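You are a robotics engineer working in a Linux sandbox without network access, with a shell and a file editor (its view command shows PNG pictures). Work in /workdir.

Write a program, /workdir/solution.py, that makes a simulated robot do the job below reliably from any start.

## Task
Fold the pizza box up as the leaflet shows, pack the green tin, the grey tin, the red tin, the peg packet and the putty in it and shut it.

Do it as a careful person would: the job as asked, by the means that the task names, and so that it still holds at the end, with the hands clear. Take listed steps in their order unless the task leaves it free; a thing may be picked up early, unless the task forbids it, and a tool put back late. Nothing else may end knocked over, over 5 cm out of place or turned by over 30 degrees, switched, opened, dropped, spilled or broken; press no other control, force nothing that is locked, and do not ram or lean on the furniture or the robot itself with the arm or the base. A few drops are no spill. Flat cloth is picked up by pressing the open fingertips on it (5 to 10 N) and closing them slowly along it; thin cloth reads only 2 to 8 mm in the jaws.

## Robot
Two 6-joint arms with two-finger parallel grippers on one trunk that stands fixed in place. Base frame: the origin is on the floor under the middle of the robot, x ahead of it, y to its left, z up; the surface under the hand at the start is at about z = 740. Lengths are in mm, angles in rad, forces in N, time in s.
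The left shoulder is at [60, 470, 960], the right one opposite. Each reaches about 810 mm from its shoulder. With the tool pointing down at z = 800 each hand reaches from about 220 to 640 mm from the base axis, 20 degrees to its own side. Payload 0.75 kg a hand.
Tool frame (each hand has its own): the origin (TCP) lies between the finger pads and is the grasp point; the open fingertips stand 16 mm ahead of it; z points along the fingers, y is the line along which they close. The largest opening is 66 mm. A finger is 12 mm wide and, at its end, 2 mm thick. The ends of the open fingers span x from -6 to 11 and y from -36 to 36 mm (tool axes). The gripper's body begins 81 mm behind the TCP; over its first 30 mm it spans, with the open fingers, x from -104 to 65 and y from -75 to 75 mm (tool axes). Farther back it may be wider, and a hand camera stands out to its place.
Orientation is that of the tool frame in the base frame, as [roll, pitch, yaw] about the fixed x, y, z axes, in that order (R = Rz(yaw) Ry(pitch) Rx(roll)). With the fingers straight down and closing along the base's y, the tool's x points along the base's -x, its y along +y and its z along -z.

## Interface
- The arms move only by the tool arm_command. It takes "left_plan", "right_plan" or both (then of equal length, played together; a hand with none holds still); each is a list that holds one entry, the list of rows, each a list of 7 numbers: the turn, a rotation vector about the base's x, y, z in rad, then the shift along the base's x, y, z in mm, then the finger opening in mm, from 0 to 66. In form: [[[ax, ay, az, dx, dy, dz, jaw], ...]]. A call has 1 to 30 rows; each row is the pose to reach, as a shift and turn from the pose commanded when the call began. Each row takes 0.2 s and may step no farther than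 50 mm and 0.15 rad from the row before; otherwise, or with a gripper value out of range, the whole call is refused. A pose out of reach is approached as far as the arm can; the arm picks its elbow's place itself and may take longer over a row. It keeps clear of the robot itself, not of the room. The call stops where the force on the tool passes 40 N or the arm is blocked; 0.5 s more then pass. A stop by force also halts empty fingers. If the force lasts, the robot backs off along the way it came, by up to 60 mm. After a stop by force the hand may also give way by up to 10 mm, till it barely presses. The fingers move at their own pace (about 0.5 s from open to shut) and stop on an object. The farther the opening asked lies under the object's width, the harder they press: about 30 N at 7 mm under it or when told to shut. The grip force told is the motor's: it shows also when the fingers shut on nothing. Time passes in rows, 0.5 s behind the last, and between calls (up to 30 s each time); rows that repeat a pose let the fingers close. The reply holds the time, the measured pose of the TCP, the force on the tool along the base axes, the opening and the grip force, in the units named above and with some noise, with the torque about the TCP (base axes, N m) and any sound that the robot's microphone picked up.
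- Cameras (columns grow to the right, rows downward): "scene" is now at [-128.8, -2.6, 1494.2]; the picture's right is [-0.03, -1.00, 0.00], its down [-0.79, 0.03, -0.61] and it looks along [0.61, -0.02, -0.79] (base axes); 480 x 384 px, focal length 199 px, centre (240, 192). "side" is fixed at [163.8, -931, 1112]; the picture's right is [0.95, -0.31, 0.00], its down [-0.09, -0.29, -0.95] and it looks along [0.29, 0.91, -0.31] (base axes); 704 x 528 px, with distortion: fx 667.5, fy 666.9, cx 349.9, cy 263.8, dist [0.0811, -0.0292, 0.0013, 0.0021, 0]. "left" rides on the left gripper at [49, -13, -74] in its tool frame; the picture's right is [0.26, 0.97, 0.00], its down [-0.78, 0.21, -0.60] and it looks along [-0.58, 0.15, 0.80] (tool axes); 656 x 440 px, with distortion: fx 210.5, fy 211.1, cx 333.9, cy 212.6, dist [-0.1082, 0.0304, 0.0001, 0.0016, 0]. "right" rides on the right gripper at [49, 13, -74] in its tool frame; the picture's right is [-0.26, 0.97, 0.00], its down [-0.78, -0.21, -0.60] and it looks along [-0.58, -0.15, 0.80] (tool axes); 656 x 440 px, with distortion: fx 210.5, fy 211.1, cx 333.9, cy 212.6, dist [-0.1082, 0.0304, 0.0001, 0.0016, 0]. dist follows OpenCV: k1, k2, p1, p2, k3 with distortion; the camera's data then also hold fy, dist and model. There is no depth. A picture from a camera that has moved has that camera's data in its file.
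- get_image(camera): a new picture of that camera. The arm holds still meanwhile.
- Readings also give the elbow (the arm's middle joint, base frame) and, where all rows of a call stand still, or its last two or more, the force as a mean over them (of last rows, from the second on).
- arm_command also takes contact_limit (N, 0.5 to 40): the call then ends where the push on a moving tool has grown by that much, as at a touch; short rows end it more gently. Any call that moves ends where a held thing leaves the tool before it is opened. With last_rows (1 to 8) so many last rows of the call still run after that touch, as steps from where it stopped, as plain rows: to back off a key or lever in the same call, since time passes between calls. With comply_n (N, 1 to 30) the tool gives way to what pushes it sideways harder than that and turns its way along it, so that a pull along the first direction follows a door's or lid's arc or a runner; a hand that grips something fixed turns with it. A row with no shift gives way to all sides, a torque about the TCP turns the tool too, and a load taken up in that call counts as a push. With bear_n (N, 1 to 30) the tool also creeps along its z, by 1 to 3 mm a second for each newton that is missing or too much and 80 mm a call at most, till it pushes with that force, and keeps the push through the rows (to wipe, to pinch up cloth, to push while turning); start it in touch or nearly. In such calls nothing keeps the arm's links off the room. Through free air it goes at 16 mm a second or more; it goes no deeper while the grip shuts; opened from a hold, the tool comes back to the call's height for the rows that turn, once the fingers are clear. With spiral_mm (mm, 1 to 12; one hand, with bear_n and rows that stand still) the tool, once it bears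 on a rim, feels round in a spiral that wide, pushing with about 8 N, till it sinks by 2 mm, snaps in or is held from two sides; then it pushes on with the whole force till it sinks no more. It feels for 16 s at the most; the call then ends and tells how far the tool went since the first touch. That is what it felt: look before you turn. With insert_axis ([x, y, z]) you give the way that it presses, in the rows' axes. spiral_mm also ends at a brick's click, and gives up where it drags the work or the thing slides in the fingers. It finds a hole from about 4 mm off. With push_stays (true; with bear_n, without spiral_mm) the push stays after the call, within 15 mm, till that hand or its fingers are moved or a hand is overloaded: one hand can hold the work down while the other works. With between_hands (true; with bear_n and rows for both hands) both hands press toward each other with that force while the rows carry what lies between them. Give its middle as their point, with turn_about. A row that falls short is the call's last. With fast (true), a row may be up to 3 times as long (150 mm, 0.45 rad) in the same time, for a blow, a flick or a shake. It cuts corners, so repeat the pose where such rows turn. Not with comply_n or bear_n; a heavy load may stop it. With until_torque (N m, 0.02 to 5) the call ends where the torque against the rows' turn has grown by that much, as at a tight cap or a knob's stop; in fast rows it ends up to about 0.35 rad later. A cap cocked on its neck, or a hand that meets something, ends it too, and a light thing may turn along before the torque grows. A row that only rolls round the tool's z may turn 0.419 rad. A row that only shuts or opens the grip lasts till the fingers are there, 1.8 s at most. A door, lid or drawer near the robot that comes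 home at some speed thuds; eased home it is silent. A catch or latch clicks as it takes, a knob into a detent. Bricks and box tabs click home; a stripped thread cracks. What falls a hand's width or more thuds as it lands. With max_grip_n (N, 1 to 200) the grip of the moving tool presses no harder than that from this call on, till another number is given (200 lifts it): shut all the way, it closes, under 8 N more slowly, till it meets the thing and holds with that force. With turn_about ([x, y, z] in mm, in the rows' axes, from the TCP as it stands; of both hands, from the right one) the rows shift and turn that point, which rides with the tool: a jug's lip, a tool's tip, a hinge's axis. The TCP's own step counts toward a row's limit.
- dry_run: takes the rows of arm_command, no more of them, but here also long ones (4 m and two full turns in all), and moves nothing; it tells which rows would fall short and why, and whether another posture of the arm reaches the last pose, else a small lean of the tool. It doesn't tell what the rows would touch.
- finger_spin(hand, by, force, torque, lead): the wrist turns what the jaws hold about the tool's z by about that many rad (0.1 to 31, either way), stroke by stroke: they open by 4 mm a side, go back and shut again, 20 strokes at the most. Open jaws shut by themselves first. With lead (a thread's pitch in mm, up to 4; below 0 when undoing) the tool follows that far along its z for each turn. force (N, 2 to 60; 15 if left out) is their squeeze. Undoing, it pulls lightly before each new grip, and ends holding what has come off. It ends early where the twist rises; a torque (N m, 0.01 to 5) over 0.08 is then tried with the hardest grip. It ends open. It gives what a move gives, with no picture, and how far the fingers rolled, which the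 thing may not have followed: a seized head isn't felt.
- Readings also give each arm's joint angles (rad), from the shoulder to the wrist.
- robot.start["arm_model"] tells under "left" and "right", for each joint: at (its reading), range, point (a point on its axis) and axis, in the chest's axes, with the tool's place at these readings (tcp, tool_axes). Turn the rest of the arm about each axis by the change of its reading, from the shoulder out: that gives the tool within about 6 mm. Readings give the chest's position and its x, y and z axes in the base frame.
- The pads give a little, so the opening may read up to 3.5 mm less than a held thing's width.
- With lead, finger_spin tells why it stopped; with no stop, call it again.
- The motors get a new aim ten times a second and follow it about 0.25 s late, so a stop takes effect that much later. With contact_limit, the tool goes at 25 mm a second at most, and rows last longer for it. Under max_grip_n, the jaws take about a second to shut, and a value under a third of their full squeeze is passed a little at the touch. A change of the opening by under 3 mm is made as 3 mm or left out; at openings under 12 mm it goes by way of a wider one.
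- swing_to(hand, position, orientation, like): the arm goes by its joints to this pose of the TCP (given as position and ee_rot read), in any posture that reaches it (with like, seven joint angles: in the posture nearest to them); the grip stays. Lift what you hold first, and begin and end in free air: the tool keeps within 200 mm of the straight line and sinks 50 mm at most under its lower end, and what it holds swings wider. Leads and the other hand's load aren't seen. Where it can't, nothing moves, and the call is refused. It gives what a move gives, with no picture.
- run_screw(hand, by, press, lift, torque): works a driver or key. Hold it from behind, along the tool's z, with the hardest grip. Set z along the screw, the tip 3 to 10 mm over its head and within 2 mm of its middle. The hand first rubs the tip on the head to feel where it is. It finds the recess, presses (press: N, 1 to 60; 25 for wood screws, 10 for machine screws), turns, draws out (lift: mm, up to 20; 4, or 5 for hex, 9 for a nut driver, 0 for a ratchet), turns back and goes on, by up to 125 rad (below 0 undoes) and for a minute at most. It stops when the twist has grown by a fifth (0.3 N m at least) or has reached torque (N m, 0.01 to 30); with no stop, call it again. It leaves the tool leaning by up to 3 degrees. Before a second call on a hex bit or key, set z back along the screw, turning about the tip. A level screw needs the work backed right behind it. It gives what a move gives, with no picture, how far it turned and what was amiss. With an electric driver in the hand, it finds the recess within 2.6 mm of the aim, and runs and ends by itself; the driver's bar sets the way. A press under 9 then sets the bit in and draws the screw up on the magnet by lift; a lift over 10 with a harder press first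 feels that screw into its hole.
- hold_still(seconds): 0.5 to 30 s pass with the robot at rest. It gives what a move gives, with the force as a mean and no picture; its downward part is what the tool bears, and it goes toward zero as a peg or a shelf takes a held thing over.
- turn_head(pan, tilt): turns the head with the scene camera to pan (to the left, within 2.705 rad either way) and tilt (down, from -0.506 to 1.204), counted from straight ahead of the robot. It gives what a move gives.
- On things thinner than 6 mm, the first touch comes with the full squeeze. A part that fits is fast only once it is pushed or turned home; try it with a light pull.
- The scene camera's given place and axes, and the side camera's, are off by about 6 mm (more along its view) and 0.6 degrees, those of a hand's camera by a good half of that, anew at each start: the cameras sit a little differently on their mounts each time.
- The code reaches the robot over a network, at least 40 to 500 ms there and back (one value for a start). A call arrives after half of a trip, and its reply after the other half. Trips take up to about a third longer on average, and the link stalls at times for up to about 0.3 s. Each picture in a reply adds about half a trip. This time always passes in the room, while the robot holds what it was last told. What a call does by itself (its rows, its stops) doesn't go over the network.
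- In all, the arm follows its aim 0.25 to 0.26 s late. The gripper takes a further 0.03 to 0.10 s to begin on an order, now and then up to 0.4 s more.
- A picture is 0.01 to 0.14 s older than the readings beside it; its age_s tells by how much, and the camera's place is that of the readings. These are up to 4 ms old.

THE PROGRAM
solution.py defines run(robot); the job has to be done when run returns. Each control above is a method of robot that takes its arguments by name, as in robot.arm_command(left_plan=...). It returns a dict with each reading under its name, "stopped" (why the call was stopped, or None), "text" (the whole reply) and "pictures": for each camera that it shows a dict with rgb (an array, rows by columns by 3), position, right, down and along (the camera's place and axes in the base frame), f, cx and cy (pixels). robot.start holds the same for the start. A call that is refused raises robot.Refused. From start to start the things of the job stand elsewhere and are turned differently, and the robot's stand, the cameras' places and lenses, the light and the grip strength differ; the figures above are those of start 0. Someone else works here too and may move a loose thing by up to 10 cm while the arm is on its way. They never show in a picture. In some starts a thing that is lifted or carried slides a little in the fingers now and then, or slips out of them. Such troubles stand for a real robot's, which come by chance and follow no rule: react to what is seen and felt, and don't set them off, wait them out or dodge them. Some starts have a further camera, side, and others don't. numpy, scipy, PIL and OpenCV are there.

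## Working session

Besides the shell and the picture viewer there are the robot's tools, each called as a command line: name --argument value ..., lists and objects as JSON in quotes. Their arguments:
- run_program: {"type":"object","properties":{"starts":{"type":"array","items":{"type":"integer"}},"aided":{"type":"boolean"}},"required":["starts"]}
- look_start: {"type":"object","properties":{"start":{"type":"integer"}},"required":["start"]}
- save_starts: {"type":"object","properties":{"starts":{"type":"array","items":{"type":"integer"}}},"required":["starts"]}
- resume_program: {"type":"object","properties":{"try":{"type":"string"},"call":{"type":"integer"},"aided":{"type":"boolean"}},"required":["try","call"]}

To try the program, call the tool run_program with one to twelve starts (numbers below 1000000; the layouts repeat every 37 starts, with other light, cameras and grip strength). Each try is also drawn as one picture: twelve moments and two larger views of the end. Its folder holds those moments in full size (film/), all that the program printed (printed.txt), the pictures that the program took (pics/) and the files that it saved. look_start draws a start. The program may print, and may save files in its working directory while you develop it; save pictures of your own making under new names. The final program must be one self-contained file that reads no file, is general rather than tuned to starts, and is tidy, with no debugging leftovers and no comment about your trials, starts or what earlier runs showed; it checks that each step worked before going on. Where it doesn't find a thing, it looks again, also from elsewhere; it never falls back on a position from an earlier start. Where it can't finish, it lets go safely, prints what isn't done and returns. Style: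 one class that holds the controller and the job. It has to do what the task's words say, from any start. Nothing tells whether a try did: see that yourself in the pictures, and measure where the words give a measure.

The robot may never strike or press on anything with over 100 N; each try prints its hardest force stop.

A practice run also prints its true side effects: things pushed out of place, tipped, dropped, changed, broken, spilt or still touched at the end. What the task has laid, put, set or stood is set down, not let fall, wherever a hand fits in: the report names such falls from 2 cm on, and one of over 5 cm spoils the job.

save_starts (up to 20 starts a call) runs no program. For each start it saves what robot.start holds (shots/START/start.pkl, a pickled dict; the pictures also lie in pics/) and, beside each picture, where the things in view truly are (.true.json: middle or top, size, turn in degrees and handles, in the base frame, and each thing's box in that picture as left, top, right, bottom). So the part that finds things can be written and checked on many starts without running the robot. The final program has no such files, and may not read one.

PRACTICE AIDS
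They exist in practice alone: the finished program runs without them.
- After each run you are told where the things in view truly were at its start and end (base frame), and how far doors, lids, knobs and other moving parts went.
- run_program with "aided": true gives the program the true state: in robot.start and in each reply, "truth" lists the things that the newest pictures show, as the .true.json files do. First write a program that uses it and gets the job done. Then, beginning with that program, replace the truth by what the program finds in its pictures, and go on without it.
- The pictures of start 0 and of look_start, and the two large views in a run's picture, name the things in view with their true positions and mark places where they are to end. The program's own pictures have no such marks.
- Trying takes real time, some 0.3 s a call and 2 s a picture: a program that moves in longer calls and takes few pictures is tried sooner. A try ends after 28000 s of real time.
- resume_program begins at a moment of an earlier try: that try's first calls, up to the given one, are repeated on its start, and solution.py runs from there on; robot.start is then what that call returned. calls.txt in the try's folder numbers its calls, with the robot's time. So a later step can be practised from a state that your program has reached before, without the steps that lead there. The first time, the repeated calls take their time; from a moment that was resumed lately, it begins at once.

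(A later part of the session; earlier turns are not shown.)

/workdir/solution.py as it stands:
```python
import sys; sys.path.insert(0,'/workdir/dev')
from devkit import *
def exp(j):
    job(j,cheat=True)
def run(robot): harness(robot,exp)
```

```bash
cd /workdir && cat src/35_things.py src/90_main.py
```

```text
    # ------------------------------------------------------------ getting about
    def here(self, hand):
        """The hand's last waypoint in the box frame."""
        return carried(inverse(self.box()), self.last_stop(hand))

    def raised(self, hand, height):
        """The hand's last waypoint without its push and at least this high."""
        now = self.here(hand)
        return stop([*now.pose[:2, 3], max(height, now.pose[2, 3])], now.pose[:3, :3], now.jaw)

    def eased(self, hand, waypoint):
        """The waypoint, leant as far as the arm needs to reach it."""
        leant = inverse(self.box()) @ self.reachable(hand, self.box() @ waypoint.pose, 0)
        return stop(leant[:3, 3], leant[:3, :3], waypoint.jaw, waypoint.push)

    def travel(self, goals, frame=None, linger=False):
        """Go up, over the box and down to a waypoint for each hand."""
        height, paths = max(90, self.box_top() + 30), {}
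        for hand, goal in goals.items():
            if frame is not None:
                goal = carried(inverse(self.box()) @ frame, goal)
            above = stop([*goal.pose[:2, 3], max(height, goal.pose[2, 3])], goal.pose[:3, :3], goal.jaw)
            paths[hand] = [self.eased(hand, self.raised(hand, height)), self.eased(hand, above)]
            paths[hand] += [goal] * (1 + linger)
        self.move(paths)

    def hold_down(self, hand, spot, rotation, brace=(0, 0), force=27.0):
        """From just above it, press the box on the table with the shut fingers."""
        self.move({hand: [stop([*spot, CARD - 0.8], rotation, finger=UP),
                          stop([*spot, CARD - 0.8], rotation, 0, [*brace, -force], UP)]}, 25)

    def let_up(self, hand):
        now = self.here(hand)
        self.move({hand: [self.raised(hand, 0), self.raised(hand, now.pose[2, 3] + 8)]}, 40)

    def gap(self, hand):
        return self.reply[hand + "_finger_gap"]

    def let_go(self):
        """Set down what is carried, release what is pinched and draw both hands back."""
        for hand in HANDS:
            self.move({hand: [self.raised(hand, 0)]}, 40)
            now = self.here(hand)
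            if self.gap(hand) > now.jaw + 14:
                self.move({hand: [stop([*now.pose[:2, 3], 9], now.pose[:3, :3])]}, 40)
            if self.gap(hand) > now.jaw + 0.8:
                self.grip(hand, min(self.gap(hand) + 20, OPEN))
        paths = {}
        for hand in HANDS:
            now = self.here(hand)
            back = -now.pose[:3, 2] if now.pose[2, 3] > WALL_H + 10 else UP
            paths[hand] = [stop(now.pose[:3, 3] + 60 * back, now.pose[:3, :3], now.jaw)]
        self.move(paths, 60)

    # ------------------------------------------------------------ carrying things
    def obstacles(self, name, place):
        """Points that a hand must keep clear of when it takes or sets the thing at this place."""
        rim = folded(self.angles, RIM.owners, RIM.points)[::2]
        y, height = (grid.ravel() for grid in np.mgrid[-480:420:20, 0:320:20])
        leaflet = max(LEAFLET_X, place[0] + 35) + LEAFLET_SLOPE * height
        return np.vstack([apply(self.box(), rim[rim[:, 2] > 10]), np.c_[leaflet, y, TABLE_Z + height]]
                         + [top_face(other, self.things[other]) + TABLE_Z * UP
                            for other in self.things if other != name])

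    def awkwardness(self, hand, target, jaw, obstacles, load=None):
        """A cost for how near a pose is to the arm's limits and to the obstacles."""
        slack = self.slack(hand, target)
        room = clearance(target, jaw, obstacles, load) if slack > 0 else 0
        return 100 * max(0, 0.15 - slack) + 150 / room if room > 2.5 else np.inf

    def plan_carry(self, name, targets):
        """The best hand, grip and end pose. A target holds x, y, turn, height and a cost."""
        thing, start = THINGS[name], on_table(self.things[name])
        around, grips = self.obstacles(name, self.things[name]), {}
        turns = product(range(0, 360, 15), [0]) if thing.round else product(range(0, 360, 90), (-10, 0, 10))
        for hand, (yaw, tilt), lean in product(HANDS, turns, range(-40, 41, 5)):
            position = (-10 * sin(lean), 0, 4.5 + TIP_HALF * abs(sin(lean)) + 0.3 * abs(tilt))
            hold = pose(turn_deg(UP, yaw)) @ pose(turn_deg((1, 0, 0), tilt) @ tool(0, lean), position)
            width = thing.size[0 if yaw % 180 else 1]
            cost = (abs(lean) + 1.5 * abs(tilt) + 2.5 * (width - thing.size[1])
                    + self.awkwardness(hand, start @ hold, min(width + 20, OPEN), around))
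            if cost < grips.get((hand, width, lean, tilt), (np.inf,))[0]:
                grips[hand, width, lean, tilt] = cost, hold, self.joints_for(hand, start @ hold)[5]
        around, best = self.obstacles(name, WORK_PLACE), SimpleNamespace(cost=np.inf)
        pairs = sorted((grips[key][0] + target[4], key, target) for key, target in product(grips, targets))
        for least, key, (*place, level, _) in pairs:
            if least + 12 > best.cost:
                break
            hand, width, (_, hold, roll) = *key[:2], grips[key]
            end = shifted(on_table(place) @ hold, (level - 1) * UP)
            cost = least + self.awkwardness(hand, end, width + 14, around, thing.size)
            if cost < best.cost:
                cost += 2 * abs(self.joints_for(hand, end)[5] - roll)
            if cost < best.cost:
                best = SimpleNamespace(cost=cost, hand=hand, hold=hold, width=width, end=end,
                                       place=np.array(place), lean=key[2:])
        if best.cost == np.inf:
            raise Setback(f"no hand gets at the {name}")
        self.dbg(f"plan {name} {self.things[name]} {best.hand} lean {best.lean} w {best.width} to {best.place} cost {best.cost:.0f}")
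        return best

    def approach(self, name, targets):
        """Bring a hand over the thing, following it until it lies where it was last seen."""
        for _ in range(5):
            plan, expected = self.plan_carry(name, targets), self.things[name]
            hover = shifted(on_table(expected) @ plan.hold, 42 * UP)
            goals = {hand: stop((340, 330 * s - 60, TABLE_Z + 220), tool(0, 0, 10 * s), OPEN)
                     for hand, s in HANDS.items()}
            goals[plan.hand] = stop(hover[:3, 3], hover[:3, :3], OPEN)
            self.travel(goals, BASE, linger=True)
            if self.glance(plan.hand, name, expected):
                return plan
        raise Setback(f"the {name} isn't where it seemed to be")

    def way_over(self, name, plan, start):
        """Waypoints that carry the thing as low as the obstacles allow."""
        around = self.obstacles(name, start[:3, 3])
        poses = list(map(self.between(plan.hand, start, plan.end)[0], np.linspace(0, 1, 14)))
        lifts = [next((lift for lift in range(15, 160, 8) if clearance(
            shifted(frame, lift * UP), plan.width, around, THINGS[name].size) > 10), 160) for frame in poses]
        lifts = [min(max(lifts[:k + 2]), max(lifts[max(k - 1, 0):])) for k in range(len(lifts))]
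        return [stop(frame[:3, 3] + lift * UP, frame[:3, :3]) for frame, lift in zip(poses, lifts)]

    def carry(self, name, targets):
        """Take the thing to the best of the targets, set it down and see where it lies."""
        plan = self.approach(name, targets)
        hand, start = plan.hand, on_table(self.things.pop(name)) @ plan.hold
        self.move({hand: [stop(start[:3, 3] + lift * UP, start[:3, :3], min(plan.width + 20, OPEN))
                          for lift in (26, 0)]}, 70, BASE)
        if abs(self.grip(hand, 0) + 1.5 - plan.width) > 4.5:
            self.dbg("missed", hand)
            raise Setback(f"the fingers missed the {name}")
        self.dbg("took", hand)
        self.move({hand: self.way_over(name, plan, start)}, 110, BASE)
        if self.gap(hand) < plan.width - 8:
            raise Setback(f"the {name} slipped from the fingers")
        position, rotation = plan.end[:3, 3], plan.end[:3, :3]
        self.move({hand: [stop(position, rotation)]}, 50, BASE)
        self.dbg("set", hand)
        self.grip(hand, min(plan.width + 14, OPEN))
        self.move({hand: [stop(position + 35 * UP, rotation, min(plan.width + 14, OPEN))]
                   + [stop(position + 65 * UP, rotation, OPEN)] * 2}, 90, BASE)
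        self.glance(hand, name, plan.place)

    def vacant(self, name, spot):
        return all(np.hypot(*(place[:2] - spot)) > (THINGS[name].size[0] + THINGS[other].size[0]) / 2 + 12
                   for other, place in self.things.items() if other != name)

    def in_way(self, name, place, margin=8.0):
        """Whether the blank or a finger will need the room that the thing takes at this place."""
        outline = top_face(name, place)
        points = outline + margin * unit(outline - outline.mean(0))
        local = [apply(inverse(on_table(stage)), points) for stage in np.linspace(self.place, WORK_PLACE, 9)[1:]]
        u, v, _ = local[-1].T
        fingers = (np.abs(u) < 176) & (np.abs(v + 31) < 27) | (np.abs(u) < 40) & (v > 0) & (v < 330)
        return fingers.any() or on_blank(np.array(local)).any()

    def in_box(self, name, place, margin=0.0):
        """Whether the thing at this place lies in the box, clear of where wings and flap go."""
        u, v, _ = apply(inverse(self.box()), top_face(name, place)).T
        return max(np.abs(u).max(), np.abs(v + 6).max()) < 79 - margin

    def remoteness(self, spot):
        """By how much a spot lies beyond the reach of an upright hand."""
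        return max(0, min(np.hypot(*(arm.shoulder[:2] - spot)) for arm in self.arms.values()) - 585)

    def parking(self, name, cost=0.0):
        """Targets beside the blank, the cheaper the nearer they are to the thing and to an arm."""
        yaws = np.arange(0, 360, 30) if THINGS[name].round else np.r_[60:121:15, 240:301:15]
        return [(*spot, yaw, 0.0, cost + 0.4 * self.remoteness(spot) + 0.05 * np.hypot(*(self.things[name][:2] - spot)))
                for spot in PARKING if self.vacant(name, spot)
                for yaw in np.radians(yaws) if not self.in_way(name, (*spot, yaw), 14)]

    def slots(self, name):
        """Targets in the box: the tins belong in a row at the front, the packets behind them."""
        homes, targets = TIN_HOMES if THINGS[name].round else BLOCK_HOMES, []
        for u, v in product(range(-54, 55, 18), range(-64, 45, 18)):
            spot, cost = apply(self.box(), (u, v, 0))[:2], np.linalg.norm(homes - (u, v), axis=1).min()
            if self.vacant(name, spot):
                targets += [(*spot, yaw, CARD, cost) for yaw in self.place[2] + np.radians(np.arange(0, 360, 30))
                            if self.in_box(name, (*spot, yaw), 6)]
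        return targets

    def make_room(self):
        """Move the things aside that lie where the blank is to be folded."""
        for _ in range(4):
            self.find(*THINGS)
            blocking = [name for name in THINGS if self.in_way(name, self.things[name])]
            if not blocking:
                return
            for name in sorted(blocking, key=lambda name: -abs(self.things[name][1])):
                self.carry(name, self.parking(name))
        raise Setback("things still lie in the way")

    def pack(self, name):
        """Put a thing in the box; one that lies far off may first be set down nearer."""
        if name not in self.things:
            self.find(name)
        for detour in (60, 120, 300, 300):
            place = self.things[name]
            if self.in_box(name, place):
                return
            self.carry(name, self.slots(name) + self.parking(name, detour - 0.5 * self.remoteness(place[:2])))
        raise Setback(f"the {name} isn't in the box")


def run(robot):
    PizzaBoxJob(robot).run()
```

```bash
cd /workdir && cat src/40_job.py
```

```text
    # ------------------------------------------------------------ folding
    def straighten(self, shift=15.0, degrees=5.0):
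        """Slide the box to its working place, unless it is within these bounds of it."""
        for _ in range(5):
            error = WORK_PLACE - self.place
            if np.hypot(*error[:2]) < shift and abs(error[2]) < np.radians(degrees):
                return
            if self.angles["inner"] > 70:
                grips = {"left": stop((0, EAR_V, 14), tool(), 0, (0, 0, -1))}
                self.travel({"left": stop((0, EAR_V, 14), tool(), 36)})
                self.grip("left", 0)
            else:
                grips = {"left": self.eased("left", stop((0, 60, 2), tool(0, 0, 10), 0, (0, 0, -4))),
                         "right": self.eased("right", stop((60, -195, 2), tool(0, 6, 0), 0, (0, 0, -4)))}
                self.travel({hand: stop(grip.pose[:3, 3] + 8 * UP, grip.pose[:3, :3]) for hand, grip in grips.items()})
            self.move({hand: [carried(on_table(self.place + t * error), grip) for t in np.linspace(0, 1, 6)]
                       for hand, grip in grips.items()}, 45, BASE)
            self.place = self.place + 0.9 * error
            self.dbg("dragged", *grips)
            if len(grips) == 1:
                self.grip("left", 36)
            self.move({hand: [self.raised(hand, 0), self.raised(hand, 20)] for hand in grips}, 50)
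            self.locate()
        raise Setback("the box doesn't slide into place")

    def check_fold(self, name, least, *moved):
        """Look at the box, and make sure that a crease stays folded by at least this angle."""
        self.locate(name, *moved)
        if self.angles[name] < least:
            raise Setback(f"the {name} stands at only {self.angles[name]:.0f} degrees")

    def check_pinch(self, hand, name):
        self.dbg("pinch " + name, hand)
        if not 0.8 < self.gap(hand) < 12:
            raise Setback(f"the {name} isn't between the fingers")

    def on_flap(self, crease, out, radius, angle, rotation, jaw=0.0, inward=0.0, onward=0.0, sink=0.0):
        """The outer fingertip on an arc about a crease, pushing toward the crease and along the arc."""
        radial, along = cos(angle) * out + sin(angle) * UP, cos(angle) * UP - sin(angle) * out
        return stop(crease + radius * radial - sink * UP, rotation, jaw,
                    onward * along - inward * radial, out)

    def fold_side(self, s):
        out = np.array([s, 0.0, 0.0])
        crease = np.array([s * SIDE_U, -20.0, 0.0])
        holder, lifter = tool(-90, -10 * s, 28), turn_deg(UP, -8 * s) @ tool(90, 6 * s, -32)
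        spot = (-25 * s, 28)

        def arc(radius, angle, inward=0.0, onward=0.0, sink=1.0, jaw=OPEN):
            return self.on_flap(crease, out, radius, angle, lifter, jaw, inward, onward, sink)

        def meet_edge():
            path = [arc(62, 0, 0, -2), arc(53, 0, 3, -2.5), arc(53, 0, 7, -2.5)]
            self.move({"right": path}, 20)
            off = self.lag("right") @ out
            self.dbg("met %.1f" % off, "right")
            return off
        name = "far side" if s > 0 else "near side"
        self.straighten()
        self.travel({"left": stop([*spot, 10], holder, finger=UP), "right": arc(62, 0, sink=-8)})
        self.hold_down("left", spot, holder, (4 * s, 0), 28)
        for _ in range(3 if self.angles[name] < 8 else 0):
            meet_edge()
            self.move({"right": [arc(52, a, n, f) for a, n, f in (
                (0, 14, -1), (10, 14, 4), (20, 14, 7), (29, 12, 5), (38, 8, 3))]}, 45)
            self.dbg("lifted", "right")
            held = self.lag("right") @ out > -9
            self.move({"right": [arc(56, 36), arc(64, 30), arc(62, 0, sink=-4)]}, 60)
            if held:
                break
        meet_edge()
        self.move({"right": [arc(53, a, n, 3, sink=9) for a, n in ((20, 7), (32, 6), (45, 5), (60, 3), (75, 1))]}, 40)
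        self.dbg("75", "right")
        self.move({"right": [arc(43, a, 0, f, jaw=36) for a, f in ((90, 3), (110, 3), (130, 3), (139, 7))]}, 40)
        self.robot.hold_still(seconds=15)
        self.dbg("135", "left", "right")
        self.move({"right": [arc(43, a, jaw=36) for a in (135, 110, 85, 72)] + [arc(85, 80, jaw=36)]}, 50)
        self.angles[name] = 84
        self.let_up("left")
        self.check_fold(name, 76)

    def fold_ear(self, s, hand):
        e, other = HANDS[hand], "left" if hand == "right" else "right"
        side = "far" if s > 0 else "near"
        name = f"{side} {'front' if e > 0 else 'back'} ear"
        holder, spot = tool(0, 0, -20), (0, -75)

        def at(angle, jaw, height=36):
            spin = turn_deg(UP, s * e * angle)
            crease = (s * (SIDE_U + 33 * cos(self.angles[side + " side"])), e * EAR_V, height)
            return stop(crease + spin @ (0, e * 36, 0), spin @ tool(-90 * s * e), jaw)
        self.straighten()
        if e < 0:
            self.travel({hand: at(-15, 50), other: stop((0, EAR_V, 14), tool(), 36)})
            self.grip(other, 0)
            self.move({other: [stop((0, EAR_V, 14), tool(), 0, (0, 0, -15))]})
        else:
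            self.travel({hand: at(-15, 50), other: stop([*spot, 10], holder, finger=UP)})
            self.hold_down(other, spot, holder, force=20)
        self.grip(hand, 0)
        self.check_pinch(hand, name)
        self.move({hand: [at(angle, 0) for angle in range(0, 151, 15)]}, 80)
        self.check_pinch(hand, name)
        self.robot.hold_still(seconds=8)
        self.move({hand: [at(angle, 0) for angle in (130, 110, 90)] + [at(88, 24), at(88, 24, 80)]}, 80)
        self.angles[name] = 85
        if e < 0:
            self.move({other: [self.raised(other, 0)]})
            self.grip(other, 36)
        self.let_up(other)
        self.locate()

    def fold_front(self):
        out = np.array([0.0, 1.0, 0.0])
        foot, top = np.array([5.0, WALL_V, 0]), np.array([5.0, EAR_V, WALL_H + CARD / 2])
        holder, spot = tool(0, -5, -38), (-25, -40)

        def arc(radius, angle, inward=0.0, onward=0.0, sink=0.0, lean=35):
            return self.on_flap(foot, out, radius, angle, tool(0, 0, lean), 40, inward, onward, sink)

        def over(angle, lean, jaw, onward, radius=45):
            return self.on_flap(top, out, radius, 90 + angle, tool(0, 0, lean), jaw, 0, onward)
        self.straighten()
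        self.travel({"right": stop([*spot, 10], holder, finger=UP), "left": arc(120, 0, sink=-9, lean=8)})
        self.hold_down("right", spot, holder, (0, 2), 26)
        meet = [arc(119, 0, 0, -1, 0.5, 8), arc(110, 0, 3, -1.5, 0.5, 8), arc(110, 0, 6, -1.5, 0.5, 8)]
        self.move({"left": meet}, 20)
        self.dbg("met", "left")
        self.move({"left": [arc(109, 7, 8, 1.2, 0, 8), arc(108, 16, 8, 2, 0, 8), arc(116, 15, lean=8), arc(122, 10, lean=8), arc(119, 0, sink=-4, lean=8)]}, 50)
        self.move({"left": meet}, 20)
        self.dbg("under", "left")
        self.move({"left": [arc(109, 3, 5, 0.5, 0, 25), arc(108, 9, 5, 1, 0, 35)] + [arc(r, a, n, f, 1, lean) for r, a, n, f, lean in (
            (107, 20, 5, 2.5, 35), (106, 33, 4, 3.5, 33), (106, 45, 3, 2.5, 30), (106, 60, 2, 2, 28), (104, 75, 1, 2, 26), (103, 88, 0, 2, 26))]}, 50)
        self.dbg("90", "left")
        self.move({"left": [arc(r, a, lean=35) for r, a in ((107, 70), (110, 50), (112, 32), (125, 28))]}, 70)
        self.dbg("rest", "left")

        def held(wall, inner, jaw=0.0, reach=35):
            along = [cos(angle) * out + sin(angle) * UP for angle in (wall, inner)]
            return stop(foot + CARD / 2 * UP + WALL_H * along[0] + reach * along[1], tool(0, 0, 90 - inner), jaw)
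        self.move({"left": [held(35, 44, 50, 72), held(35, 44, 50)]}, 60)
        self.grip("left", 0)
        self.check_pinch("left", "inner wall")
        self.move({"left": [held(45, inner) for inner in (65, 85, 102)]}, 60)
        self.dbg("creased", "left")
        self.move({"left": [held(wall, 102) for wall in (60, 75, 89)]}, 50)
        self.dbg("up", "left")
        for a, f in ((15, 1), (35, 3), (60, 5), (85, 5)):
            self.move({"left": [over(a, a / 5, 30, f, 33)]}, 40)
            self.dbg("over %d" % a, "left")

        def pliers(v, w, jaw, lean, down):
            return stop((5, v, w), tool(0, 0, lean), jaw, (0, -1.5 * (jaw > 50), -down), -out)
        self.move({"left": [over(85, 17, 0, 5, 33), pliers(58, 57, 0, -7, 5), pliers(58, 57, 64, -7, 5)]}, 30)
        self.dbg("open", "left")
        self.move({"left": [pliers(v, w, jaw, -6, 5) for v, w, jaw in ((59, 45, 60), (64, 34, 52), (68, 27, 42))]
                   + [stop((5, 86, 14), tool(0, 0, -4), 39, (0, 0, -4))]}, 30)
        self.dbg("pliers", "left")
        self.sounds = []
        self.grip("left", 0)
        for lean in (-7, -12, -16):
            self.dbg("squeezed", "left")
            if self.sounds.count("click") < 2:
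                self.move({"left": [stop((5, 92, 13), tool(0, 0, lean), 0, (0, 0, -4))]}, 30)
        self.grip("left", 30)
        self.move({"left": [stop((5, EAR_V, w), tool(), 34) for w in (15, 80)]}, 60)
        self.let_up("right")
        self.angles.update(front=90, top=85, inner=95)
        self.check_fold("front", 80)
        if self.sounds.count("click") < 2:
            raise Setback("the tabs of the front wall haven't clicked home")

    def on_panel(self, name, point, rotation, jaw=0.0, push=(0, 0, 0), **angles):
        """A waypoint given on the flat blank, carried along with a panel as it is folded."""
        return carried(panel_frames({**self.angles, **angles})[name], stop(point, rotation, jaw, push))

    def raise_back(self):
        def on_wall(tilt, jaw=0.0):
            tip = about(turn_deg((-1, 0, 0), tilt), np.array([0, WALL_V, 0]))
            return carried(tip, stop((0, EAR_V, 14), tool(), jaw))

        def on_end(back, lean, jaw=0.0, depth=28):
            held = self.on_panel("flap", (0, depth - FLAP_END_V, CARD / 2), DOWN, back=back, lid=0, flap=0)
            return stop(held.pose[:3, 3], tool(0, 0, -lean), jaw)
        self.straighten()
        self.travel({"left": on_wall(0, 36), "right": on_end(12, 60, OPEN, -45)})
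        self.grip("left", 0)
        for tilt in (6, 10, 14):
            self.move({"left": [on_wall(tilt)]}, 30)
            self.dbg("tilted", "left")
        self.move({"right": [on_end(14, 60, OPEN)]}, 80)
        self.dbg("round", "right")
        self.grip("right", 14)
        self.move({"left": [on_wall(0)]}, 30)
        self.grip("left", 36)
        self.dbg("down", "left", "right")
        holder, spot = tool(-90, 0, 25), (0, -35)
        self.travel({"left": stop([*spot, 10], holder, finger=UP)})
        self.hold_down("left", spot, holder)
        self.move({"right": [on_end(26, 62, 14)]}, 60)
        self.grip("right", 0)
        self.check_pinch("right", "flap")
        for back in (40, 55, 70, 88):
            self.move({"right": [on_end(back - 7, 97 - back), on_end(back, 90 - back)]}, 80)
            self.dbg("up", "right")
        self.robot.hold_still(seconds=8)
        self.move({"right": [on_end(back, 90 - back) for back in range(82, 51, -6)]}, 80)
        self.grip("right", 50)
        self.move({"right": [on_end(52, 38, 50, -20)]}, 80)
        self.angles.update(back=29, lid=-3, flap=-1)
        self.let_up("left")
        self.check_fold("back", 20, "lid")

    def hold_floor(self, waiting):
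        """Press the floor down with the left hand, while the right one goes to a waypoint."""
        holder, spot = tool(-90, 0, 25), (0, -35)
        self.travel({"left": stop([*spot, 10], holder, finger=UP), "right": waiting})
        self.hold_down("left", spot, holder)

    def fold_wing(self, s):
        name = "far wing" if s > 0 else "near wing"
        rotation = turn_deg(UP, 4 + 18 * s) @ tool(90 + 90 * s, 0, -90)

        def pinch(angle, jaw=0.0, v=-298):
            return self.on_panel(name, (s * (WING_U + 40), v, CARD / 2), rotation, jaw,
                                 (0, -2 * (jaw == 0), 0), **{name: angle})
        self.straighten()
        self.hold_floor(pinch(0, OPEN, -400))
        self.move({"right": [pinch(0, OPEN)]})
        self.grip("right", 0)
        self.check_pinch("right", name)
        self.move({"right": [pinch(angle) for angle in range(0, 157, 12)]}, 70)
        self.dbg("turned", "right")
        self.robot.hold_still(seconds=12)
        self.move({"right": [pinch(angle) for angle in (135, 120, 105, 90)]}, 70)
        self.grip("right", 24)
        self.move({"right": [pinch(90, 24, -400)]})
        self.angles[name] = 89
        self.let_up("left")
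        self.check_fold(name, 70, "back", "flap")

    def fold_flap(self):
        def pinch(flap, jaw=0.0, depth=27):
            return self.on_panel("flap", (0, depth - FLAP_END_V, CARD / 2), tool(0, 0, -90), jaw, flap=flap)
        self.straighten()
        self.hold_floor(pinch(0, OPEN, -30))
        self.move({"right": [pinch(0, OPEN)]})
        self.grip("right", 0)
        self.check_pinch("right", "flap")
        self.move({"right": [pinch(flap) for flap in range(0, 121, 12)]}, 70)
        self.dbg("turned", "right")
        self.robot.hold_still(seconds=8)
        self.move({"right": [pinch(flap) for flap in (105, 90, 72)]}, 70)
        self.grip("right", 40)
        self.move({"right": [pinch(72, 40, -40)]})
        self.angles["flap"] = 70
        self.let_up("left")
        self.check_fold("flap", 45, "back")

    def shut(self):
        def behind(back, lid, reach, lean, jaw=0.0, force=0.0, gap=0.0):
            touch = self.on_panel("lid", (0, -TOP_V - reach, -gap), DOWN, 0, (0, 0, force), back=back, lid=lid)
            return stop(touch.pose[:3, 3], tool(0, 0, -lean), jaw, touch.push, (0, 1, 0))

        def tuck(lid, flap, force=0.0):
            touch = self.on_panel("flap", (0, -FLAP_V - 26, 0), DOWN, 0, (0, 0, force), back=90, lid=lid, flap=flap)
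            return stop(touch.pose[:3, 3], tool(0, 0, 50), 0, touch.push)

        def hook(v, w, force=0.0, jaw=20):
            return stop((0, v, w), tool(0, 0, 45), jaw, (0, 0, -force), (0, -1, 0))
        self.locate()
        self.straighten()
        back, lid = self.angles["back"], self.angles["lid"]
        self.travel({"left": hook(81, 62, jaw=36), "right": behind(back, lid, 215, 60, gap=20)})
        self.move({"left": [hook(82, 50, 0, 36), hook(84.5, 49, 2), hook(84.5, 49, 7)]}, 30)
        self.move({"right": [behind(back, lid, 165, 60, gap=20)]}, 80)
        self.move({"right": [behind(*args) for args in (
            (40, 0, 165, 62), (55, 0, 160, 62), (70, 0, 130, 58), (86, 0, 58, 50, OPEN, 1), (90, 15, 58, 45, OPEN, 5), (90, 30, 58, 38, OPEN, 5),
            (90, 45, 58, 34, OPEN, 5), (90, 56, 58, 33, OPEN, 4))]}, 50)
        self.dbg("up", "left", "right")
        self.move({"left": [hook(84.5, 50, 0, 24), hook(90, 62, 0, 24), hook(128, 70, 0, 0), hook(122, 135, 0, 0)]}, 60)
        self.dbg("left away", "right")
        self.move({"right": [behind(90, 67, 58, 33, OPEN, 2)]}, 30)
        self.dbg("down", "right")
        for args in ((67, 60), (67, 75, 1), (67, 95, 2), (67, 118, 4)):
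            self.move({"left": [tuck(*args)]}, 40)
            self.dbg("tuck", "left", "right")
        for lid, flap in ((74, 114), (81, 108)):
            self.move({"left": [tuck(lid, flap, 4)], "right": [behind(90, lid, 58, 31, OPEN, 8)]}, 30)
            self.dbg("in", "left", "right")
        self.move({"left": [stop((0, 130, 80), tool(0, 0, 50))]}, 40)
        self.dbg("left away", "right")
        self.move({"right": [behind(90, 91, 58, 30, OPEN, 12)]}, 30)
        self.dbg("home", "right")
        self.robot.hold_still(seconds=10)
        self.dbg("home", "right")
        self.let_up("right")
        self.move({"right": [self.raised("right", 130)]})
        self.dbg("free", "right")
        self.angles.update(back=88, lid=93, flap=87)
        self.check_fold("lid", 85)

    # ------------------------------------------------------------ the job
    def lay_out(self):
        self.make_room()
        self.locate()
        self.straighten(6, 1.5)
        self.make_room()

    def steps(self):
        steps = [("finding the blank", self.survey), ("laying the blank out", self.lay_out)]
        sides = (("far", 1), ("near", -1))
        steps += [(f"the {side} side", partial(self.fold_side, s)) for side, s in sides]
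        steps += [(f"the {side} front ear", partial(self.fold_ear, s, "left")) for side, s in sides]
        steps += [("the front wall", self.fold_front)]
        steps += [(f"the {side} back ear", partial(self.fold_ear, s, "right")) for side, s in sides]
        steps += [("the back wall", self.raise_back)]
        steps += [(f"the {side} wing", partial(self.fold_wing, s)) for side, s in sides]
        steps += [("the flap", self.fold_flap)]
        steps += [(f"packing the {name}", partial(self.pack, name)) for name in THINGS]
        return steps + [("shutting the lid", self.shut)]

    def attempt(self, title, step, tries=3):
        for _ in range(tries):
            try:
                step()
                return True
            except (Setback, self.robot.Refused) as trouble:
                print(f"Trouble with {title}: {trouble}")
                self.let_go()
        return False

    def run(self):
        steps = self.steps()
        while steps and self.attempt(*steps[0]):
            steps.pop(0)
        print("Not done: " + ", ".join(title for title, _ in steps) if steps else "The box is packed and shut.")
```

```bash
cd /workdir && sed -n 355,392p src/10_head.py; cat dev/stub.py; ls dev; cat o s py; cat dev/ed.py
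```

```text
def ring_mean(plan, cell, inner, outer, weight=np.ones_like):
    """For each cell of a plan the mean over a ring round it, weighted according to the bearing."""
    count = int(outer / cell) + 1
    x, y = np.mgrid[-count:count + 1, -count:count + 1] * cell
    ring = np.clip(0.5 + np.minimum(np.hypot(x, y) - inner, outer - np.hypot(x, y)) / cell, 0, 1)
    return cv2.filter2D(plan.astype(np.float32), -1, ring * weight(np.arctan2(y, x)) / ring.sum())


def roundness(plan, cell, inner, outer):
    """For each cell of a plan, up to 1, how clearly an edge runs all round it between these radii."""
    dx, dy = np.gradient(plan, cell)
    power = dx * dx + dy * dy + 0.02 ** 2
    parts = (((dx * dx - dy * dy) / power, np.cos), (2 * dx * dy / power, np.sin))
    sectors = [sum(ring_mean(part, cell, inner, outer, lambda a: 6 * wave(2 * a) * (a // (np.pi / 3) % 6 == k))
                   for part, wave in parts) for k in range(6)]
    return (np.mean(sectors, axis=0) + np.min(sectors, axis=0)) / 2


def image_normals(view, camera, points, normals, tangents):
    """Pixels of points on an edge, the edge's outward normals there, and which are in view."""
    pixels, seen = project(view, camera, points)
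    along = project(view, camera, points + tangents)[0] - pixels
    across = unit(np.stack([along[:, 1], -along[:, 0]], axis=1))
    outward = project(view, camera, points + normals)[0] - pixels
    return pixels, across * np.sign((outward * across).sum(1))[:, None], seen


def strongest_step(strength, offsets, reach):
    """For each row of edge strengths, the sub-pixel offset of its best peak and the peak."""
    rows = np.arange(len(strength))
    best = 3 + np.argmax(strength[:, 3:-3] * np.exp(-0.5 * (offsets[3:-3] / reach) ** 2), axis=1)
    near = best[:, None] + np.arange(-3, 4)
    peak = strength[rows, best]
    weight = np.maximum(strength[rows[:, None], near] - 0.4 * peak[:, None], 0) + 1e-9
    return (weight * offsets[near]).sum(1) / weight.sum(1), peak

import sys
open('/workdir/solution.py','w').write("import sys; sys.path.insert(0,'/workdir/dev')\nfrom devkit import *\ndef exp(j):\n"+''.join('    '+l for l in sys.stdin)+"def run(robot): harness(robot,exp)\n")
__pycache__
at.py
devkit.py
dry.py
dry2.py
ed.py
flat.py
lib0.py
resume.txt
sheet.py
stub.py
vis.py
#!/bin/bash
n=${1:-$(ls /workdir/runs | tail -1 | cut -d_ -f1)}
for d in /workdir/runs/${n}*; do echo "== $d"; cat $d/out.txt; done
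#!/bin/bash
/workdir/o $1 | grep -E "^==.*runs|Trouble|FAILED|FINISHED|Error|^real|CHEAT|!!" | cut -c1-150
#!/bin/bash
cd /workdir; rm -f tmp/a.png; PYTHONPATH=$PYTHONPATH:/workdir/dev exec python3 "$@"
def sub(p,*pairs):
    import glob; p=glob.glob('/workdir/src/'+p+'*')[0] if '/' not in p else p
    s=open(p).read()
    for a,b in pairs:
        if isinstance(a,tuple): i=s.index(a[0]); k=s.index(a[1],i) if a[1] else len(s); s=s[:i]+b+s[k:]; continue
        assert a in s,a
        s=s.replace(a,b)
    open(p,'w').write(s)
```

```bash
cd /workdir && cat runs/052_start1/out.txt | cut -c1-220 | head -120
```

```text
== STEP 0 finding the blank
frame offset [-0.8  1.4 -0. ]
[26] calibrated [ 99  97  98  99  99  94  97  97  87  92  96  98 100  96 100  98 100  77] | box=308 9 741 y0 t0
CHECKPOINT 0 call 27 t 36.8 real 75
== STEP 1 laying the blank out
[30] spot green tin [675.2 143.8   0. ] 1.38 err [ 2.  -2.3  0. ] z 752 tilt 0 |
[30] spot grey tin [572.8  91.2   0. ] 1.02 err [0.5 0.1 0. ] z 752 tilt 0 |
[30] spot red tin [561.5 -20.    0. ] 1.33 err [ 0.3 -1.2  0. ] z 752 tilt 0 |
[30] spot peg packet [ 550.9 -162.3    3.2] 0.98 err [ 1.9 -1.5  0.8] z 749 tilt 0 |
[30] spot putty [ 531.5 -234.8    2.9] 0.93 err [ 0.5 -1.9  0.2] z 750 tilt 0 |
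[30] plan putty [ 531.5 -234.8    2.9] right lean (0, 0) w 34.0 to [ 530. -372.    1.] cost 28 |
[32] glance [ 532.  -234.5    2.9] 0.91 err [ 1.  -1.7  0.2] z 750 tilt 0 |
[34] took R [ 224.7 -246.7    4. ] e[-0.3 -2.  -0.5] g33 f[-2 -2  5] |
[36] set R [ 223.1 -382.5    3.7] e[-0.  -0.4  0.2] g33 f[1 0 2] |
[39] glance [ 530.9 -372.2    1.1] 0.94 err [ 1.  -1.4  0.8] z 750 tilt 0 |
[39] plan peg packet [ 550.9 -162.3    3.2] right lean (0, -10) w 36.0 to [ 574.  -190.     1.6] cost 42 |
[42] glance [ 548.9 -162.1    3.2] 0.79 err [-0.1 -1.2 -1.9] z 749 tilt 0 |
[44] took R [ 241.5 -171.9    6.9] e[-0.4  0.3 -0.6] g36 f[0 0 3] |
[46] set R [ 265.8 -199.     7.1] e[-1.2  1.2  0.6] g36 f[0 0 4] |
[49] glance [ 571.8 -190.1    1.6] 0.96 err [-0.3 -1.2  0.7] z 749 tilt 0 |
[49] plan red tin [561.5 -20.    0. ] right lean (30, 0) w 33.0 to [ 574.  -280.     5.8] cost 75 |
[51] glance [560.2 -18.8   0. ] 1.17 err [-0.9  0.1  0. ] z 752 tilt 0 |
[53] took R [258.3 -24.5   7.5] e[0.9 1.9 0.4] g31 f[-6 -6  2] |
[55] set R [ 272.9 -289.3    8.6] e[0.8 0.8 2.4] g31 f[-2 -1  4] |
[58] glance [ 575.2 -278.8    5.8] 0.91 err [ 0.3 -0.9  0. ] z 752 tilt 0 |
[62] spot green tin [675.2 145.    0. ] 1.39 err [ 2.  -1.1  0. ] z 752 tilt 0 |
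[62] spot grey tin [574.  90.   0.] 0.97 err [ 1.8 -1.2  0. ] z 752 tilt 0 |
[62] spot red tin [ 575.2 -280.     0. ] 1.13 err [ 0.3 -2.2  0. ] z 752 tilt 0 |
[62] spot peg packet [ 573.5 -191.     1.6] 1.00 err [ 1.5 -2.2  1. ] z 749 tilt 0 |
[62] spot putty [ 531.2 -371.9    1. ] 1.00 err [ 1.4 -1.1 -3.8] z 750 tilt 0 |
[65] fit 0.96 [307.   10.6  -0.1] err [-0.2  0.3 -0. ] 
[67] dragged L [ 1.6 54.2  2.8] e[-7.2 -3.5  0.8] g0 f[-7  6  9] R [  63.6 -193.5    2.6] e[-5.2  3.7  0.6] g0 f[-8 -3  8] | box=378 -11 741 y2 t0
[71] fit 0.98 [379.3 -10.8   1.5] err [ 0.2 -0.1  0.5] 
[73] dragged L [-5.5 56.8  2.9] e[-7.2 -3.1  0.9] g0 f[-8  7  8] R [  58.7 -193.3    2.7] e[-2.4  1.9  0.7] g0 f[-9 -5 11] | box=387 -14 741 y2 t0
[77] fit 0.97 [388.2 -12.4   1.8] err [ 1.   0.3 -0.2] 
[79] dragged L [-4.9 56.3  2.8] e[-5.8 -3.7  0.8] g0 f[-10   8  11] R [  59.1 -195.4    2.7] e[-1.  -0.2  0.7] g0 f[6 4 1] | box=390 -15 741 y2 t0
[83] fit 0.97 [389.7 -13.5   1.5] err [ 0.5  0.2 -0.4] 
[85] dragged L [-5.8 57.2  3. ] e[-6.5 -3.   1. ] g0 f[-9  8 11] R [  59.5 -195.3    2.5] e[-0.5 -0.3  0.5] g0 f[4 2 2] |
[89] fit 0.97 [390.  -13.6   1.5] err [ 0.8  0.1 -0.5] 
[92] spot green tin [675.2 143.8   0. ] 1.38 err [ 2.  -2.3  0. ] z 752 tilt 0 | box=390 -15 742 y2 t0
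[92] spot grey tin [574.   91.2   0. ] 1.01 err [1.8 0.1 0. ] z 752 tilt 0 |
[92] spot red tin [ 575.2 -280.     0. ] 1.06 err [ 0.3 -2.2  0. ] z 752 tilt 0 |
[92] spot peg packet [ 573.8 -190.4    1.6] 1.00 err [ 1.7 -1.6 -0.4] z 749 tilt 0 |
[92] spot putty [ 531.2 -371.9    1.1] 1.00 err [ 1.4 -1.1  0.8] z 750 tilt 0 |
CHECKPOINT 1 call 93 t 179.2 real 274
== STEP 2 the far side
[96] met 2.3 R [115.2 -11.4   6.8] e[ 2.3 -0.3  1.6] g66 f[10  2  7] | box=391 -15 741 y2 t0
[97] lifted R [74.   2.5 25.3] e[-26.9  13.6 -12. ] g66 f[10  8 -5] | FS=5 box=389 -16 741 y1 t0
[99] met 1.3 R [114.2 -11.6   6.8] e[ 1.3 -0.6  1.6] g66 f[ 2 -4  8] |
[100] lifted R [ 99.6 -10.8  34.7] e[-1.3  0.3 -2.5] g66 f[16  8 -3] | FS=38 box=389 -16 741 y0 t0
[102] met 1.5 R [114.4 -12.4   6.7] e[ 1.5 -1.3  1.5] g66 f[ 7 -1  8] | FS=15
[103] 75 R [ 71.9 -10.7  45.1] e[-1.7  0.4 -3.3] g66 f[13  9 -4] | FS=74
[105] 135 L [-28.   20.8   5.4] e[-2.5 -2.5  0.9] g0 f[-4 -3 26] R [ 45.1 -13.7  32.1] e[ 2.9 -0.6  0.2] g36 f[10  4  9] | FBE=-18 FFE=-18 FS=143 box=388 -16 741 y0 t0
[110] fit 0.89 [388.4 -15.    0.3] err [ 0.2 -0.3  0.4] FFE=0(-6) FS=86(85)
CHECKPOINT 2 call 111 t 235.4 real 358
== STEP 3 the near side
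[114] met 0.6 R [-113.5  -10.2    7.2] e[-0.6  0.8  2. ] g65 f[-7 -1 -1] | FFE=-6 FS=85
[115] lifted R [-76.7 -20.   37.4] e[24.2 -9.   0.1] g64 f[ 1  0 -3] | box=389 -16 741 y1 t0
[117] met 0.2 R [-113.2   -9.6    7.3] e[-0.2  1.4  2. ] g65 f[-9 -3 -1] |
[118] lifted R [-77.5 -19.4  38.2] e[23.4 -8.4  0.9] g64 f[ 0 -1 -4] |
[120] met 0.2 R [-113.1   -9.2    7.4] e[-0.2  1.9  2.2] g65 f[-8 -3  0] |
[121] lifted R [-77.1 -19.1  38.2] e[23.8 -8.1  0.9] g64 f[ 0 -2 -4] |
[123] met -0.6 R [-112.3  -10.9    7.2] e[0.6 0.1 1.9] g66 f[-10  -1  -1] |
[124] 75 R [-63.8 -15.   49.9] e[ 9.9 -3.9  1.5] g66 f[-4 -5  2] | FBE=-6
[126] 135 L [27.  21.7  5.5] e[ 1.5 -1.6  1.1] g0 f[ 7 -2 30] R [-31.9 -22.3  26.6] e[10.3 -9.2 -5.2] g36 f[-5 -4  2] |
[131] fit 0.94 [388.1 -14.8   0.8] err [ 1.  -0.1 -0.1] 
Trouble with the near side: the near side stands at only -0 degrees
[137] met 0.9 R [-113.8   -9.1    7.2] e[-0.9  1.9  2. ] g65 f[-10  -2   1] | box=388 -16 741 y1 t0
[138] lifted R [-78.8 -19.3  38. ] e[22.1 -8.3  0.7] g64 f[ 0  0 -3] | box=388 -15 741 y1 t0
[140] met 0.2 R [-113.1   -9.5    7.5] e[-0.2  1.5  2.3] g65 f[-10  -1  -1] |
[141] lifted R [-77.  -19.   37.6] e[23.8 -7.9  0.3] g64 f[ 1  2 -3] | box=389 -15 741 y1 t0
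[143] met 0.2 R [-113.1   -9.9    7.6] e[-0.2  1.1  2.3] g65 f[-8  0 -1] | box=388 -15 741 y1 t0
[144] lifted R [-77.8 -19.8  37.4] e[23.  -8.8  0.2] g64 f[ 0  0 -4] | box=389 -15 741 y1 t0
[146] met -0.3 R [-112.6  -10.2    7.2] e[0.3 0.8 1.9] g65 f[-7 -1 -1] | box=389 -15 741 y2 t0
[147] 75 R [-63.9 -13.6  49.7] e[ 9.8 -2.6  1.2] g64 f[-4 -4  1] | NS=0.7
[149] 135 L [26.8 22.6  5.5] e[ 1.4 -0.8  1.1] g0 f[ 6 -2 30] R [-31.1 -21.9  27. ] e[11.2 -8.8 -4.9] g36 f[-4 -4  3] | box=388 -15 741 y2 t0
[154] fit 0.95 [387.8 -13.1   1.5] err [ 0.6  0.6 -0.4] 
Trouble with the near side: the near side stands at only 1 degrees
FAILED 3 the near side
[158] end |
real 517
```

```bash
cd /workdir && cat dev/devkit.py dev/vis.py dev/at.py; sed -n 335,355p src/10_head.py
```

```text
"""dev harness: builds the program from src/, adds logging + checkpoints."""
import glob, pickle, os, time, json, sys, traceback
SRC=''.join(open(f).read() for f in sorted(glob.glob('/workdir/src/*.py')))
_p=f'/tmp/built_{os.getpid()}.py'; open(_p,'w').write(SRC)
exec(compile(SRC,_p,'exec'))
np.set_printoptions(suppress=True,linewidth=200,precision=1)
TN={'front wall':'front','wall top':'top','inner wall':'inner','back wall':'back','lid':'lid','lid flap':'flap'}
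for a,b in(('left','far'),('right','near')):
    TN.update({a+' side':b+' side',a+' front ear':b+' front ear',a+' back ear':b+' back ear',a+' lid wing':b+' wing'})
SH={n:''.join(w[0] for w in n.split()).upper() if ' ' in n else n for n in PANELS}
def tangles(truth): return {TN[t['name'][10:]]:t['now'] for t in truth or [] if t['name'][10:] in TN and 'now' in t}
def tstr(truth):
    b=[t for t in truth or [] if t['name']=='pizza box']
    s='box %.0f %.0f %.0f y%.0f t%s '%(*b[0]['centre'],(b[0]['yaw'])%360-180,b[0]['tilt']) if b else ''
    return s+' '.join('%s=%.*f'%(SH[n],abs(a)<10,a) for n,a in sorted(tangles(truth).items()) if abs(a)>=.3)
class Spy:
    def __init__(s,robot,n=0): s._r=robot; s.Refused=robot.Refused; s.start=robot.start; s.n=n; s.log=[]; s.truth=robot.start.get('truth'); s.job=None; s.fits=[]; s.known={t['name']:dict(t,n=n) for t in s.truth or []}
    def __getattr__(s,name):
        def f(**kw):
            s.n+=1; r=getattr(s._r,name)(**kw); s.truth=r.get('truth'); s.known.update({t['name']:dict(t,n=s.n) for t in s.truth or []})
            s.log.append((s.n,name,kw,{k:v for k,v in r.items() if k!='pictures'},s.job.state() if s.job else None))
            if r.get('stopped'): print('  !! call',s.n,'stopped:',r['stopped'])
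            for k in r:
                if not k.startswith(('left','right','chest','head','stop')) and k not in('stopped','text','time','truth','pictures','taken'): print('  ** call',s.n,k,r[k])
            return r
        return f
class Dev(PizzaBoxJob):
    def __init__(s,robot):
        s.t0=time.time()
        if robot.start['time']>0.01:
            path=open('/workdir/dev/resume.txt').read().strip(); d=pickle.load(open(path,'rb'))
            s.robot=Spy(robot,d.pop('_n')); s.__dict__.update(d); s.reply=robot.start if 'left_position' in robot.start else d['reply']; s.resumed=True
        else: super().__init__(Spy(robot)); s.resumed=False
        s.robot.job=s
        for a in s.arms.values(): a.__dict__.setdefault('push',np.zeros(3))
    def state(s): return pickle.dumps(dict({k:v for k,v in s.__dict__.items() if k not in('robot','t0','reply')},_n=s.robot.n,reply={k:v for k,v in s.reply.items() if k!='pictures'}))
    def check(s,name):
        s.reply=s.robot.hold_still(seconds=.5); open(f'ck_{name}.pkl','wb').write(s.state()); print('CHECKPOINT',name,'call',s.robot.n,'t',s.reply['time'],'real',round(time.time()-s.t0))
    def err(s,h): return s.box()[:3,:3].T@(s.tip(h)[:3,3]-s.aim(h)[:3,3])
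    def say(s,tag,*hands,pics=()):
        for c in pics: s.look(c)
        print(f'[{s.robot.n}] {tag}',*[f"{h[0].upper()} {apply(inverse(s.box()),s.tip(h)[:3,3])} e{s.err(h)} g{s.reply[h+'_finger_gap']:.0f} f{np.round(s.reply[h+'_wrist_force']).astype(int)}" for h in hands],'|',*s.changed())
    dbg=say
    def changed(s):
        old=s.__dict__.setdefault('_old',{}); T=s.robot.truth; new={SH[n]:'%.*f'%(int(.5<abs(a)<5),a+.001) for n,a in tangles(T).items()}; new.update(box=tstr([t for t in T or [] if t['name']=='pizza box'])[4:-1])
        out=[f'{k}={v}' for k,v in sorted(new.items()) if v and old.get(k,'0').lstrip('-')!=v.lstrip('-')]; old.update(new); return out
    def true_place(s):
        b=[t for t in s.robot.truth or [] if t['name']=='pizza box']
        return np.array([b[0]['centre'][0]+5,b[0]['centre'][1]-.7,s.true_yaw(b[0])]) if b else s.place
    def true_yaw(s,b):
        P={t['name'][10:]:np.array(t['pivot'][:2]) for t in s.robot.truth if 'pivot' in t}
        if 'front wall' in P and 'back wall' in P: d=P['front wall']-P['back wall']; return (np.arctan2(-d[0],d[1])+np.radians(b['yaw']%360-180))/2
        return np.radians(b['yaw']%360-180)
    def locate(s):
        if hasattr(s,'dry'): return
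        s.place=s.true_place(); s.angles.update(tangles(s.robot.truth))
    def bm(s,speed=150,**paths): return s.move({h:p if isinstance(p,list) else [p] for h,p in paths.items()},speed)
def harness(robot,fn):
    j=Dev(robot); so=sys.stdout; sys.stdout=open('out.txt','w',buffering=1)
    open('built.py','w').write(SRC)
    try: fn(j)
    except Exception: traceback.print_exc(file=sys.stdout)
    finally: pickle.dump(j.robot.log,open('log.pkl','wb')); pickle.dump(j.robot.fits,open('fits.pkl','wb')); print('real',round(time.time()-j.t0)); sys.stdout=so
def loadpic(path):
    p=json.load(open(path[:-4]+'.json')); p['rgb']=cv2.imread(path)[:,:,::-1].copy(); return p


# ---- v2 harness: whole job with truth comparison
def _true_place(s):
    T=s.robot.known; b=T['pizza box']; yaw=np.radians(b['yaw']%360-180)
    return np.array([*b['centre'][:2],yaw])
def _tomine(s,p):
    F=s.__dict__.get('_fix',np.eye(4))@on_table(p); return np.array([F[0,3],F[1,3],np.arctan2(F[1,0],F[0,0])])
def _calibrate(s,views):
    r=PizzaBoxJob.calibrate(s,views)
    if s.robot.known: s._fix=s.box()@inverse(on_table(_true_place(s))); print('frame offset',(s.place-_true_place(s))*(1,1,57.3))
    return r
def _fit_box(s,views,moved):
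    if not s.robot.known: 
        q=PizzaBoxJob.fit_box(s,views,moved); print(f'[{s.robot.n}] fit {q:.2f}',s.place*(1,1,57.3),' '.join('%s=%.0f'%(SH[n],a) for n,a in s.angles.items() if a)); return q
    before=(s.place.copy(),dict(s.angles)); q=PizzaBoxJob.fit_box(s,views,moved)
    tp=_tomine(s,_true_place(s)); ta=tangles(list(s.robot.known.values())); fresh=tangles([t for t in s.robot.known.values() if t['n']>=s.robot.n-2])
    s.robot.fits.append(dict(n=s.robot.n,before=before,moved=moved,place=tp,angles=ta,fresh=fresh,errors=pickle.loads(pickle.dumps(s.errors))))
    e=(s.place-tp)*(1,1,57.3); bad={n:a for n,a in fresh.items() if abs(a-s.angles[n])>2.5}
    print(f'[{s.robot.n}] fit {q:.2f}',s.place*(1,1,57.3),'err',e,' '.join('%s=%.0f(%.0f)'%(SH[n],s.angles[n],a) for n,a in fresh.items() if n in bad or n in moved))
    if CHEAT:
        if np.abs(e).max()>3: s.place=tp; print('  CHEAT place')
        s.angles.update({n:a for n,a in bad.items() if abs(a-s.angles[n])>4}); q=1
    return q
CHEAT=False
Dev.calibrate=_calibrate; Dev.fit_box=_fit_box; del Dev.locate
def _dbg(s,tag,*hands,pics=(),thing=None):
    if thing in s.robot.known:
        t=s.robot.known[thing]; p=_tomine(s,[*t['centre'][:2],np.radians(t['yaw'])]); e=(s.things[thing]-p)*(1,1,57.3); e[2]=0 if THINGS[thing].round else (e[2]+90)%180-90
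        tag+=f" err {e} z {t['centre'][2]:.0f} tilt {t['tilt']}"
    s.say(tag,*hands,pics=pics)
Dev.dbg=_dbg
def job(j,first=0,last=99,tries=2,cheat=False):
    global CHEAT; CHEAT=cheat
    for k,(title,step) in enumerate(j.steps()):
        if first<=k<=last:
            print('== STEP',k,title)
            if not j.attempt(title,step,tries):
                print('FAILED',k,title); j.say('end',pics=['scene']); return
            j.check(str(k))
    print('FINISHED')
"""helpers to reload views + job state from a run"""
import sys; sys.path.insert(0,'/workdir/dev')
from devkit import *
import devkit
class Run:
    def __init__(s,pat):
        s.d=sorted(glob.glob(f'/workdir/runs/{pat}'))[0]; s.L=pickle.load(open(s.d+'/log.pkl','rb')); s.name=s.d.split('/')[-1]
        P=[e for e in s.L if e[1]=='get_image']; fs=sorted(glob.glob(s.d+'/pics/*.png'),key=lambda f:int(os.path.basename(f).split('_')[0]))[-len(P):]
        s.P={e[0]:(e,f) for e,f in zip(P,fs)}; s.E={e[0]:e for e in s.L}
    def job(s,n):
        j=PizzaBoxJob.__new__(PizzaBoxJob); j.__dict__.update(pickle.loads(s.E[n][4])); j.dbg=lambda *a,**k:None; return j
    def view(s,n): e,f=s.P[n]; return s.job(n).make_view(e[2]['camera'],loadpic(f))
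    def truth(s,n):
        K={}
        for e in s.L:
            if e[0]<=n: K.update({t['name']:t for t in e[3].get('truth') or []})
        return K
    def thing(s,n,name,j=None):
        t=s.truth(n)[name]; return devkit._tomine(j or s.job(n),[*t['centre'][:2],np.radians(t['yaw'])])
def sheet(ims,cols,W=1500):
    w=W//cols; ims=[cv2.resize(np.uint8(np.clip(i,0,255)),(w,w*ims[0].shape[0]//ims[0].shape[1]),interpolation=cv2.INTER_AREA) for i in ims]
    while len(ims)%cols: ims.append(ims[0]*0)
    cv2.imwrite('/workdir/tmp/a.png',np.vstack([np.hstack(ims[i:i+cols]) for i in range(0,len(ims),cols)])[:,:,::-1])
"""at.py run call : make the state after that call (from the log) the resume checkpoint"""
import sys,glob,pickle
run=sorted(glob.glob(f'/workdir/runs/{sys.argv[1]}*'))[0]; L=pickle.load(open(run+'/log.pkl','rb'))
e=[e for e in L if e[0]==int(sys.argv[2])][0]; d=pickle.loads(e[4]); assert 'left_position' in e[3],e[1]
d['reply']=e[3]; pickle.dump(d,open('/workdir/tmp/ck.pkl','wb')); open('/workdir/dev/resume.txt','w').write('/workdir/tmp/ck.pkl'); print('resume',run.split('/')[-1],e[0])


def shades(colour):
    """Lightness, red over green and blue over green, as logarithms against the table nearby."""
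    red, green, blue = np.moveaxis(np.log(colour + 10), 2, 0)
    logs = np.dstack([(red + green + blue) / 3, red - green, blue - green])
    least = colour.min(2)
    white = np.median(logs[least >= np.percentile(least, 92)], axis=0)
    plain = (np.abs(logs - white) < (0.45, 0.08, 0.1)).all(2)[..., None] + np.float32(1e-4)
    sums = np.dstack([(logs - white) * (plain > 1), plain])[::8, ::8]
    sums = cv2.resize(cv2.GaussianBlur(sums, (0, 0), 7), least.shape[::-1])
    return logs - white - sums[..., :3] / (sums[..., 3:] + 0.02)


def likeness(view, name):
    """For each pixel, from 0 to 1, whether it has the colour of the thing."""
    thing = THINGS[name]
    along, across = (view.shade[..., 1:] @ axis for axis in (thing.hue, thing.hue[::-1] * (1, -1)))
    depth = (along - thing.apex) * sin(thing.opening) - np.abs(across) * cos(thing.opening)
    return np.clip(0.5 + depth / 0.03, 0, 1)
```

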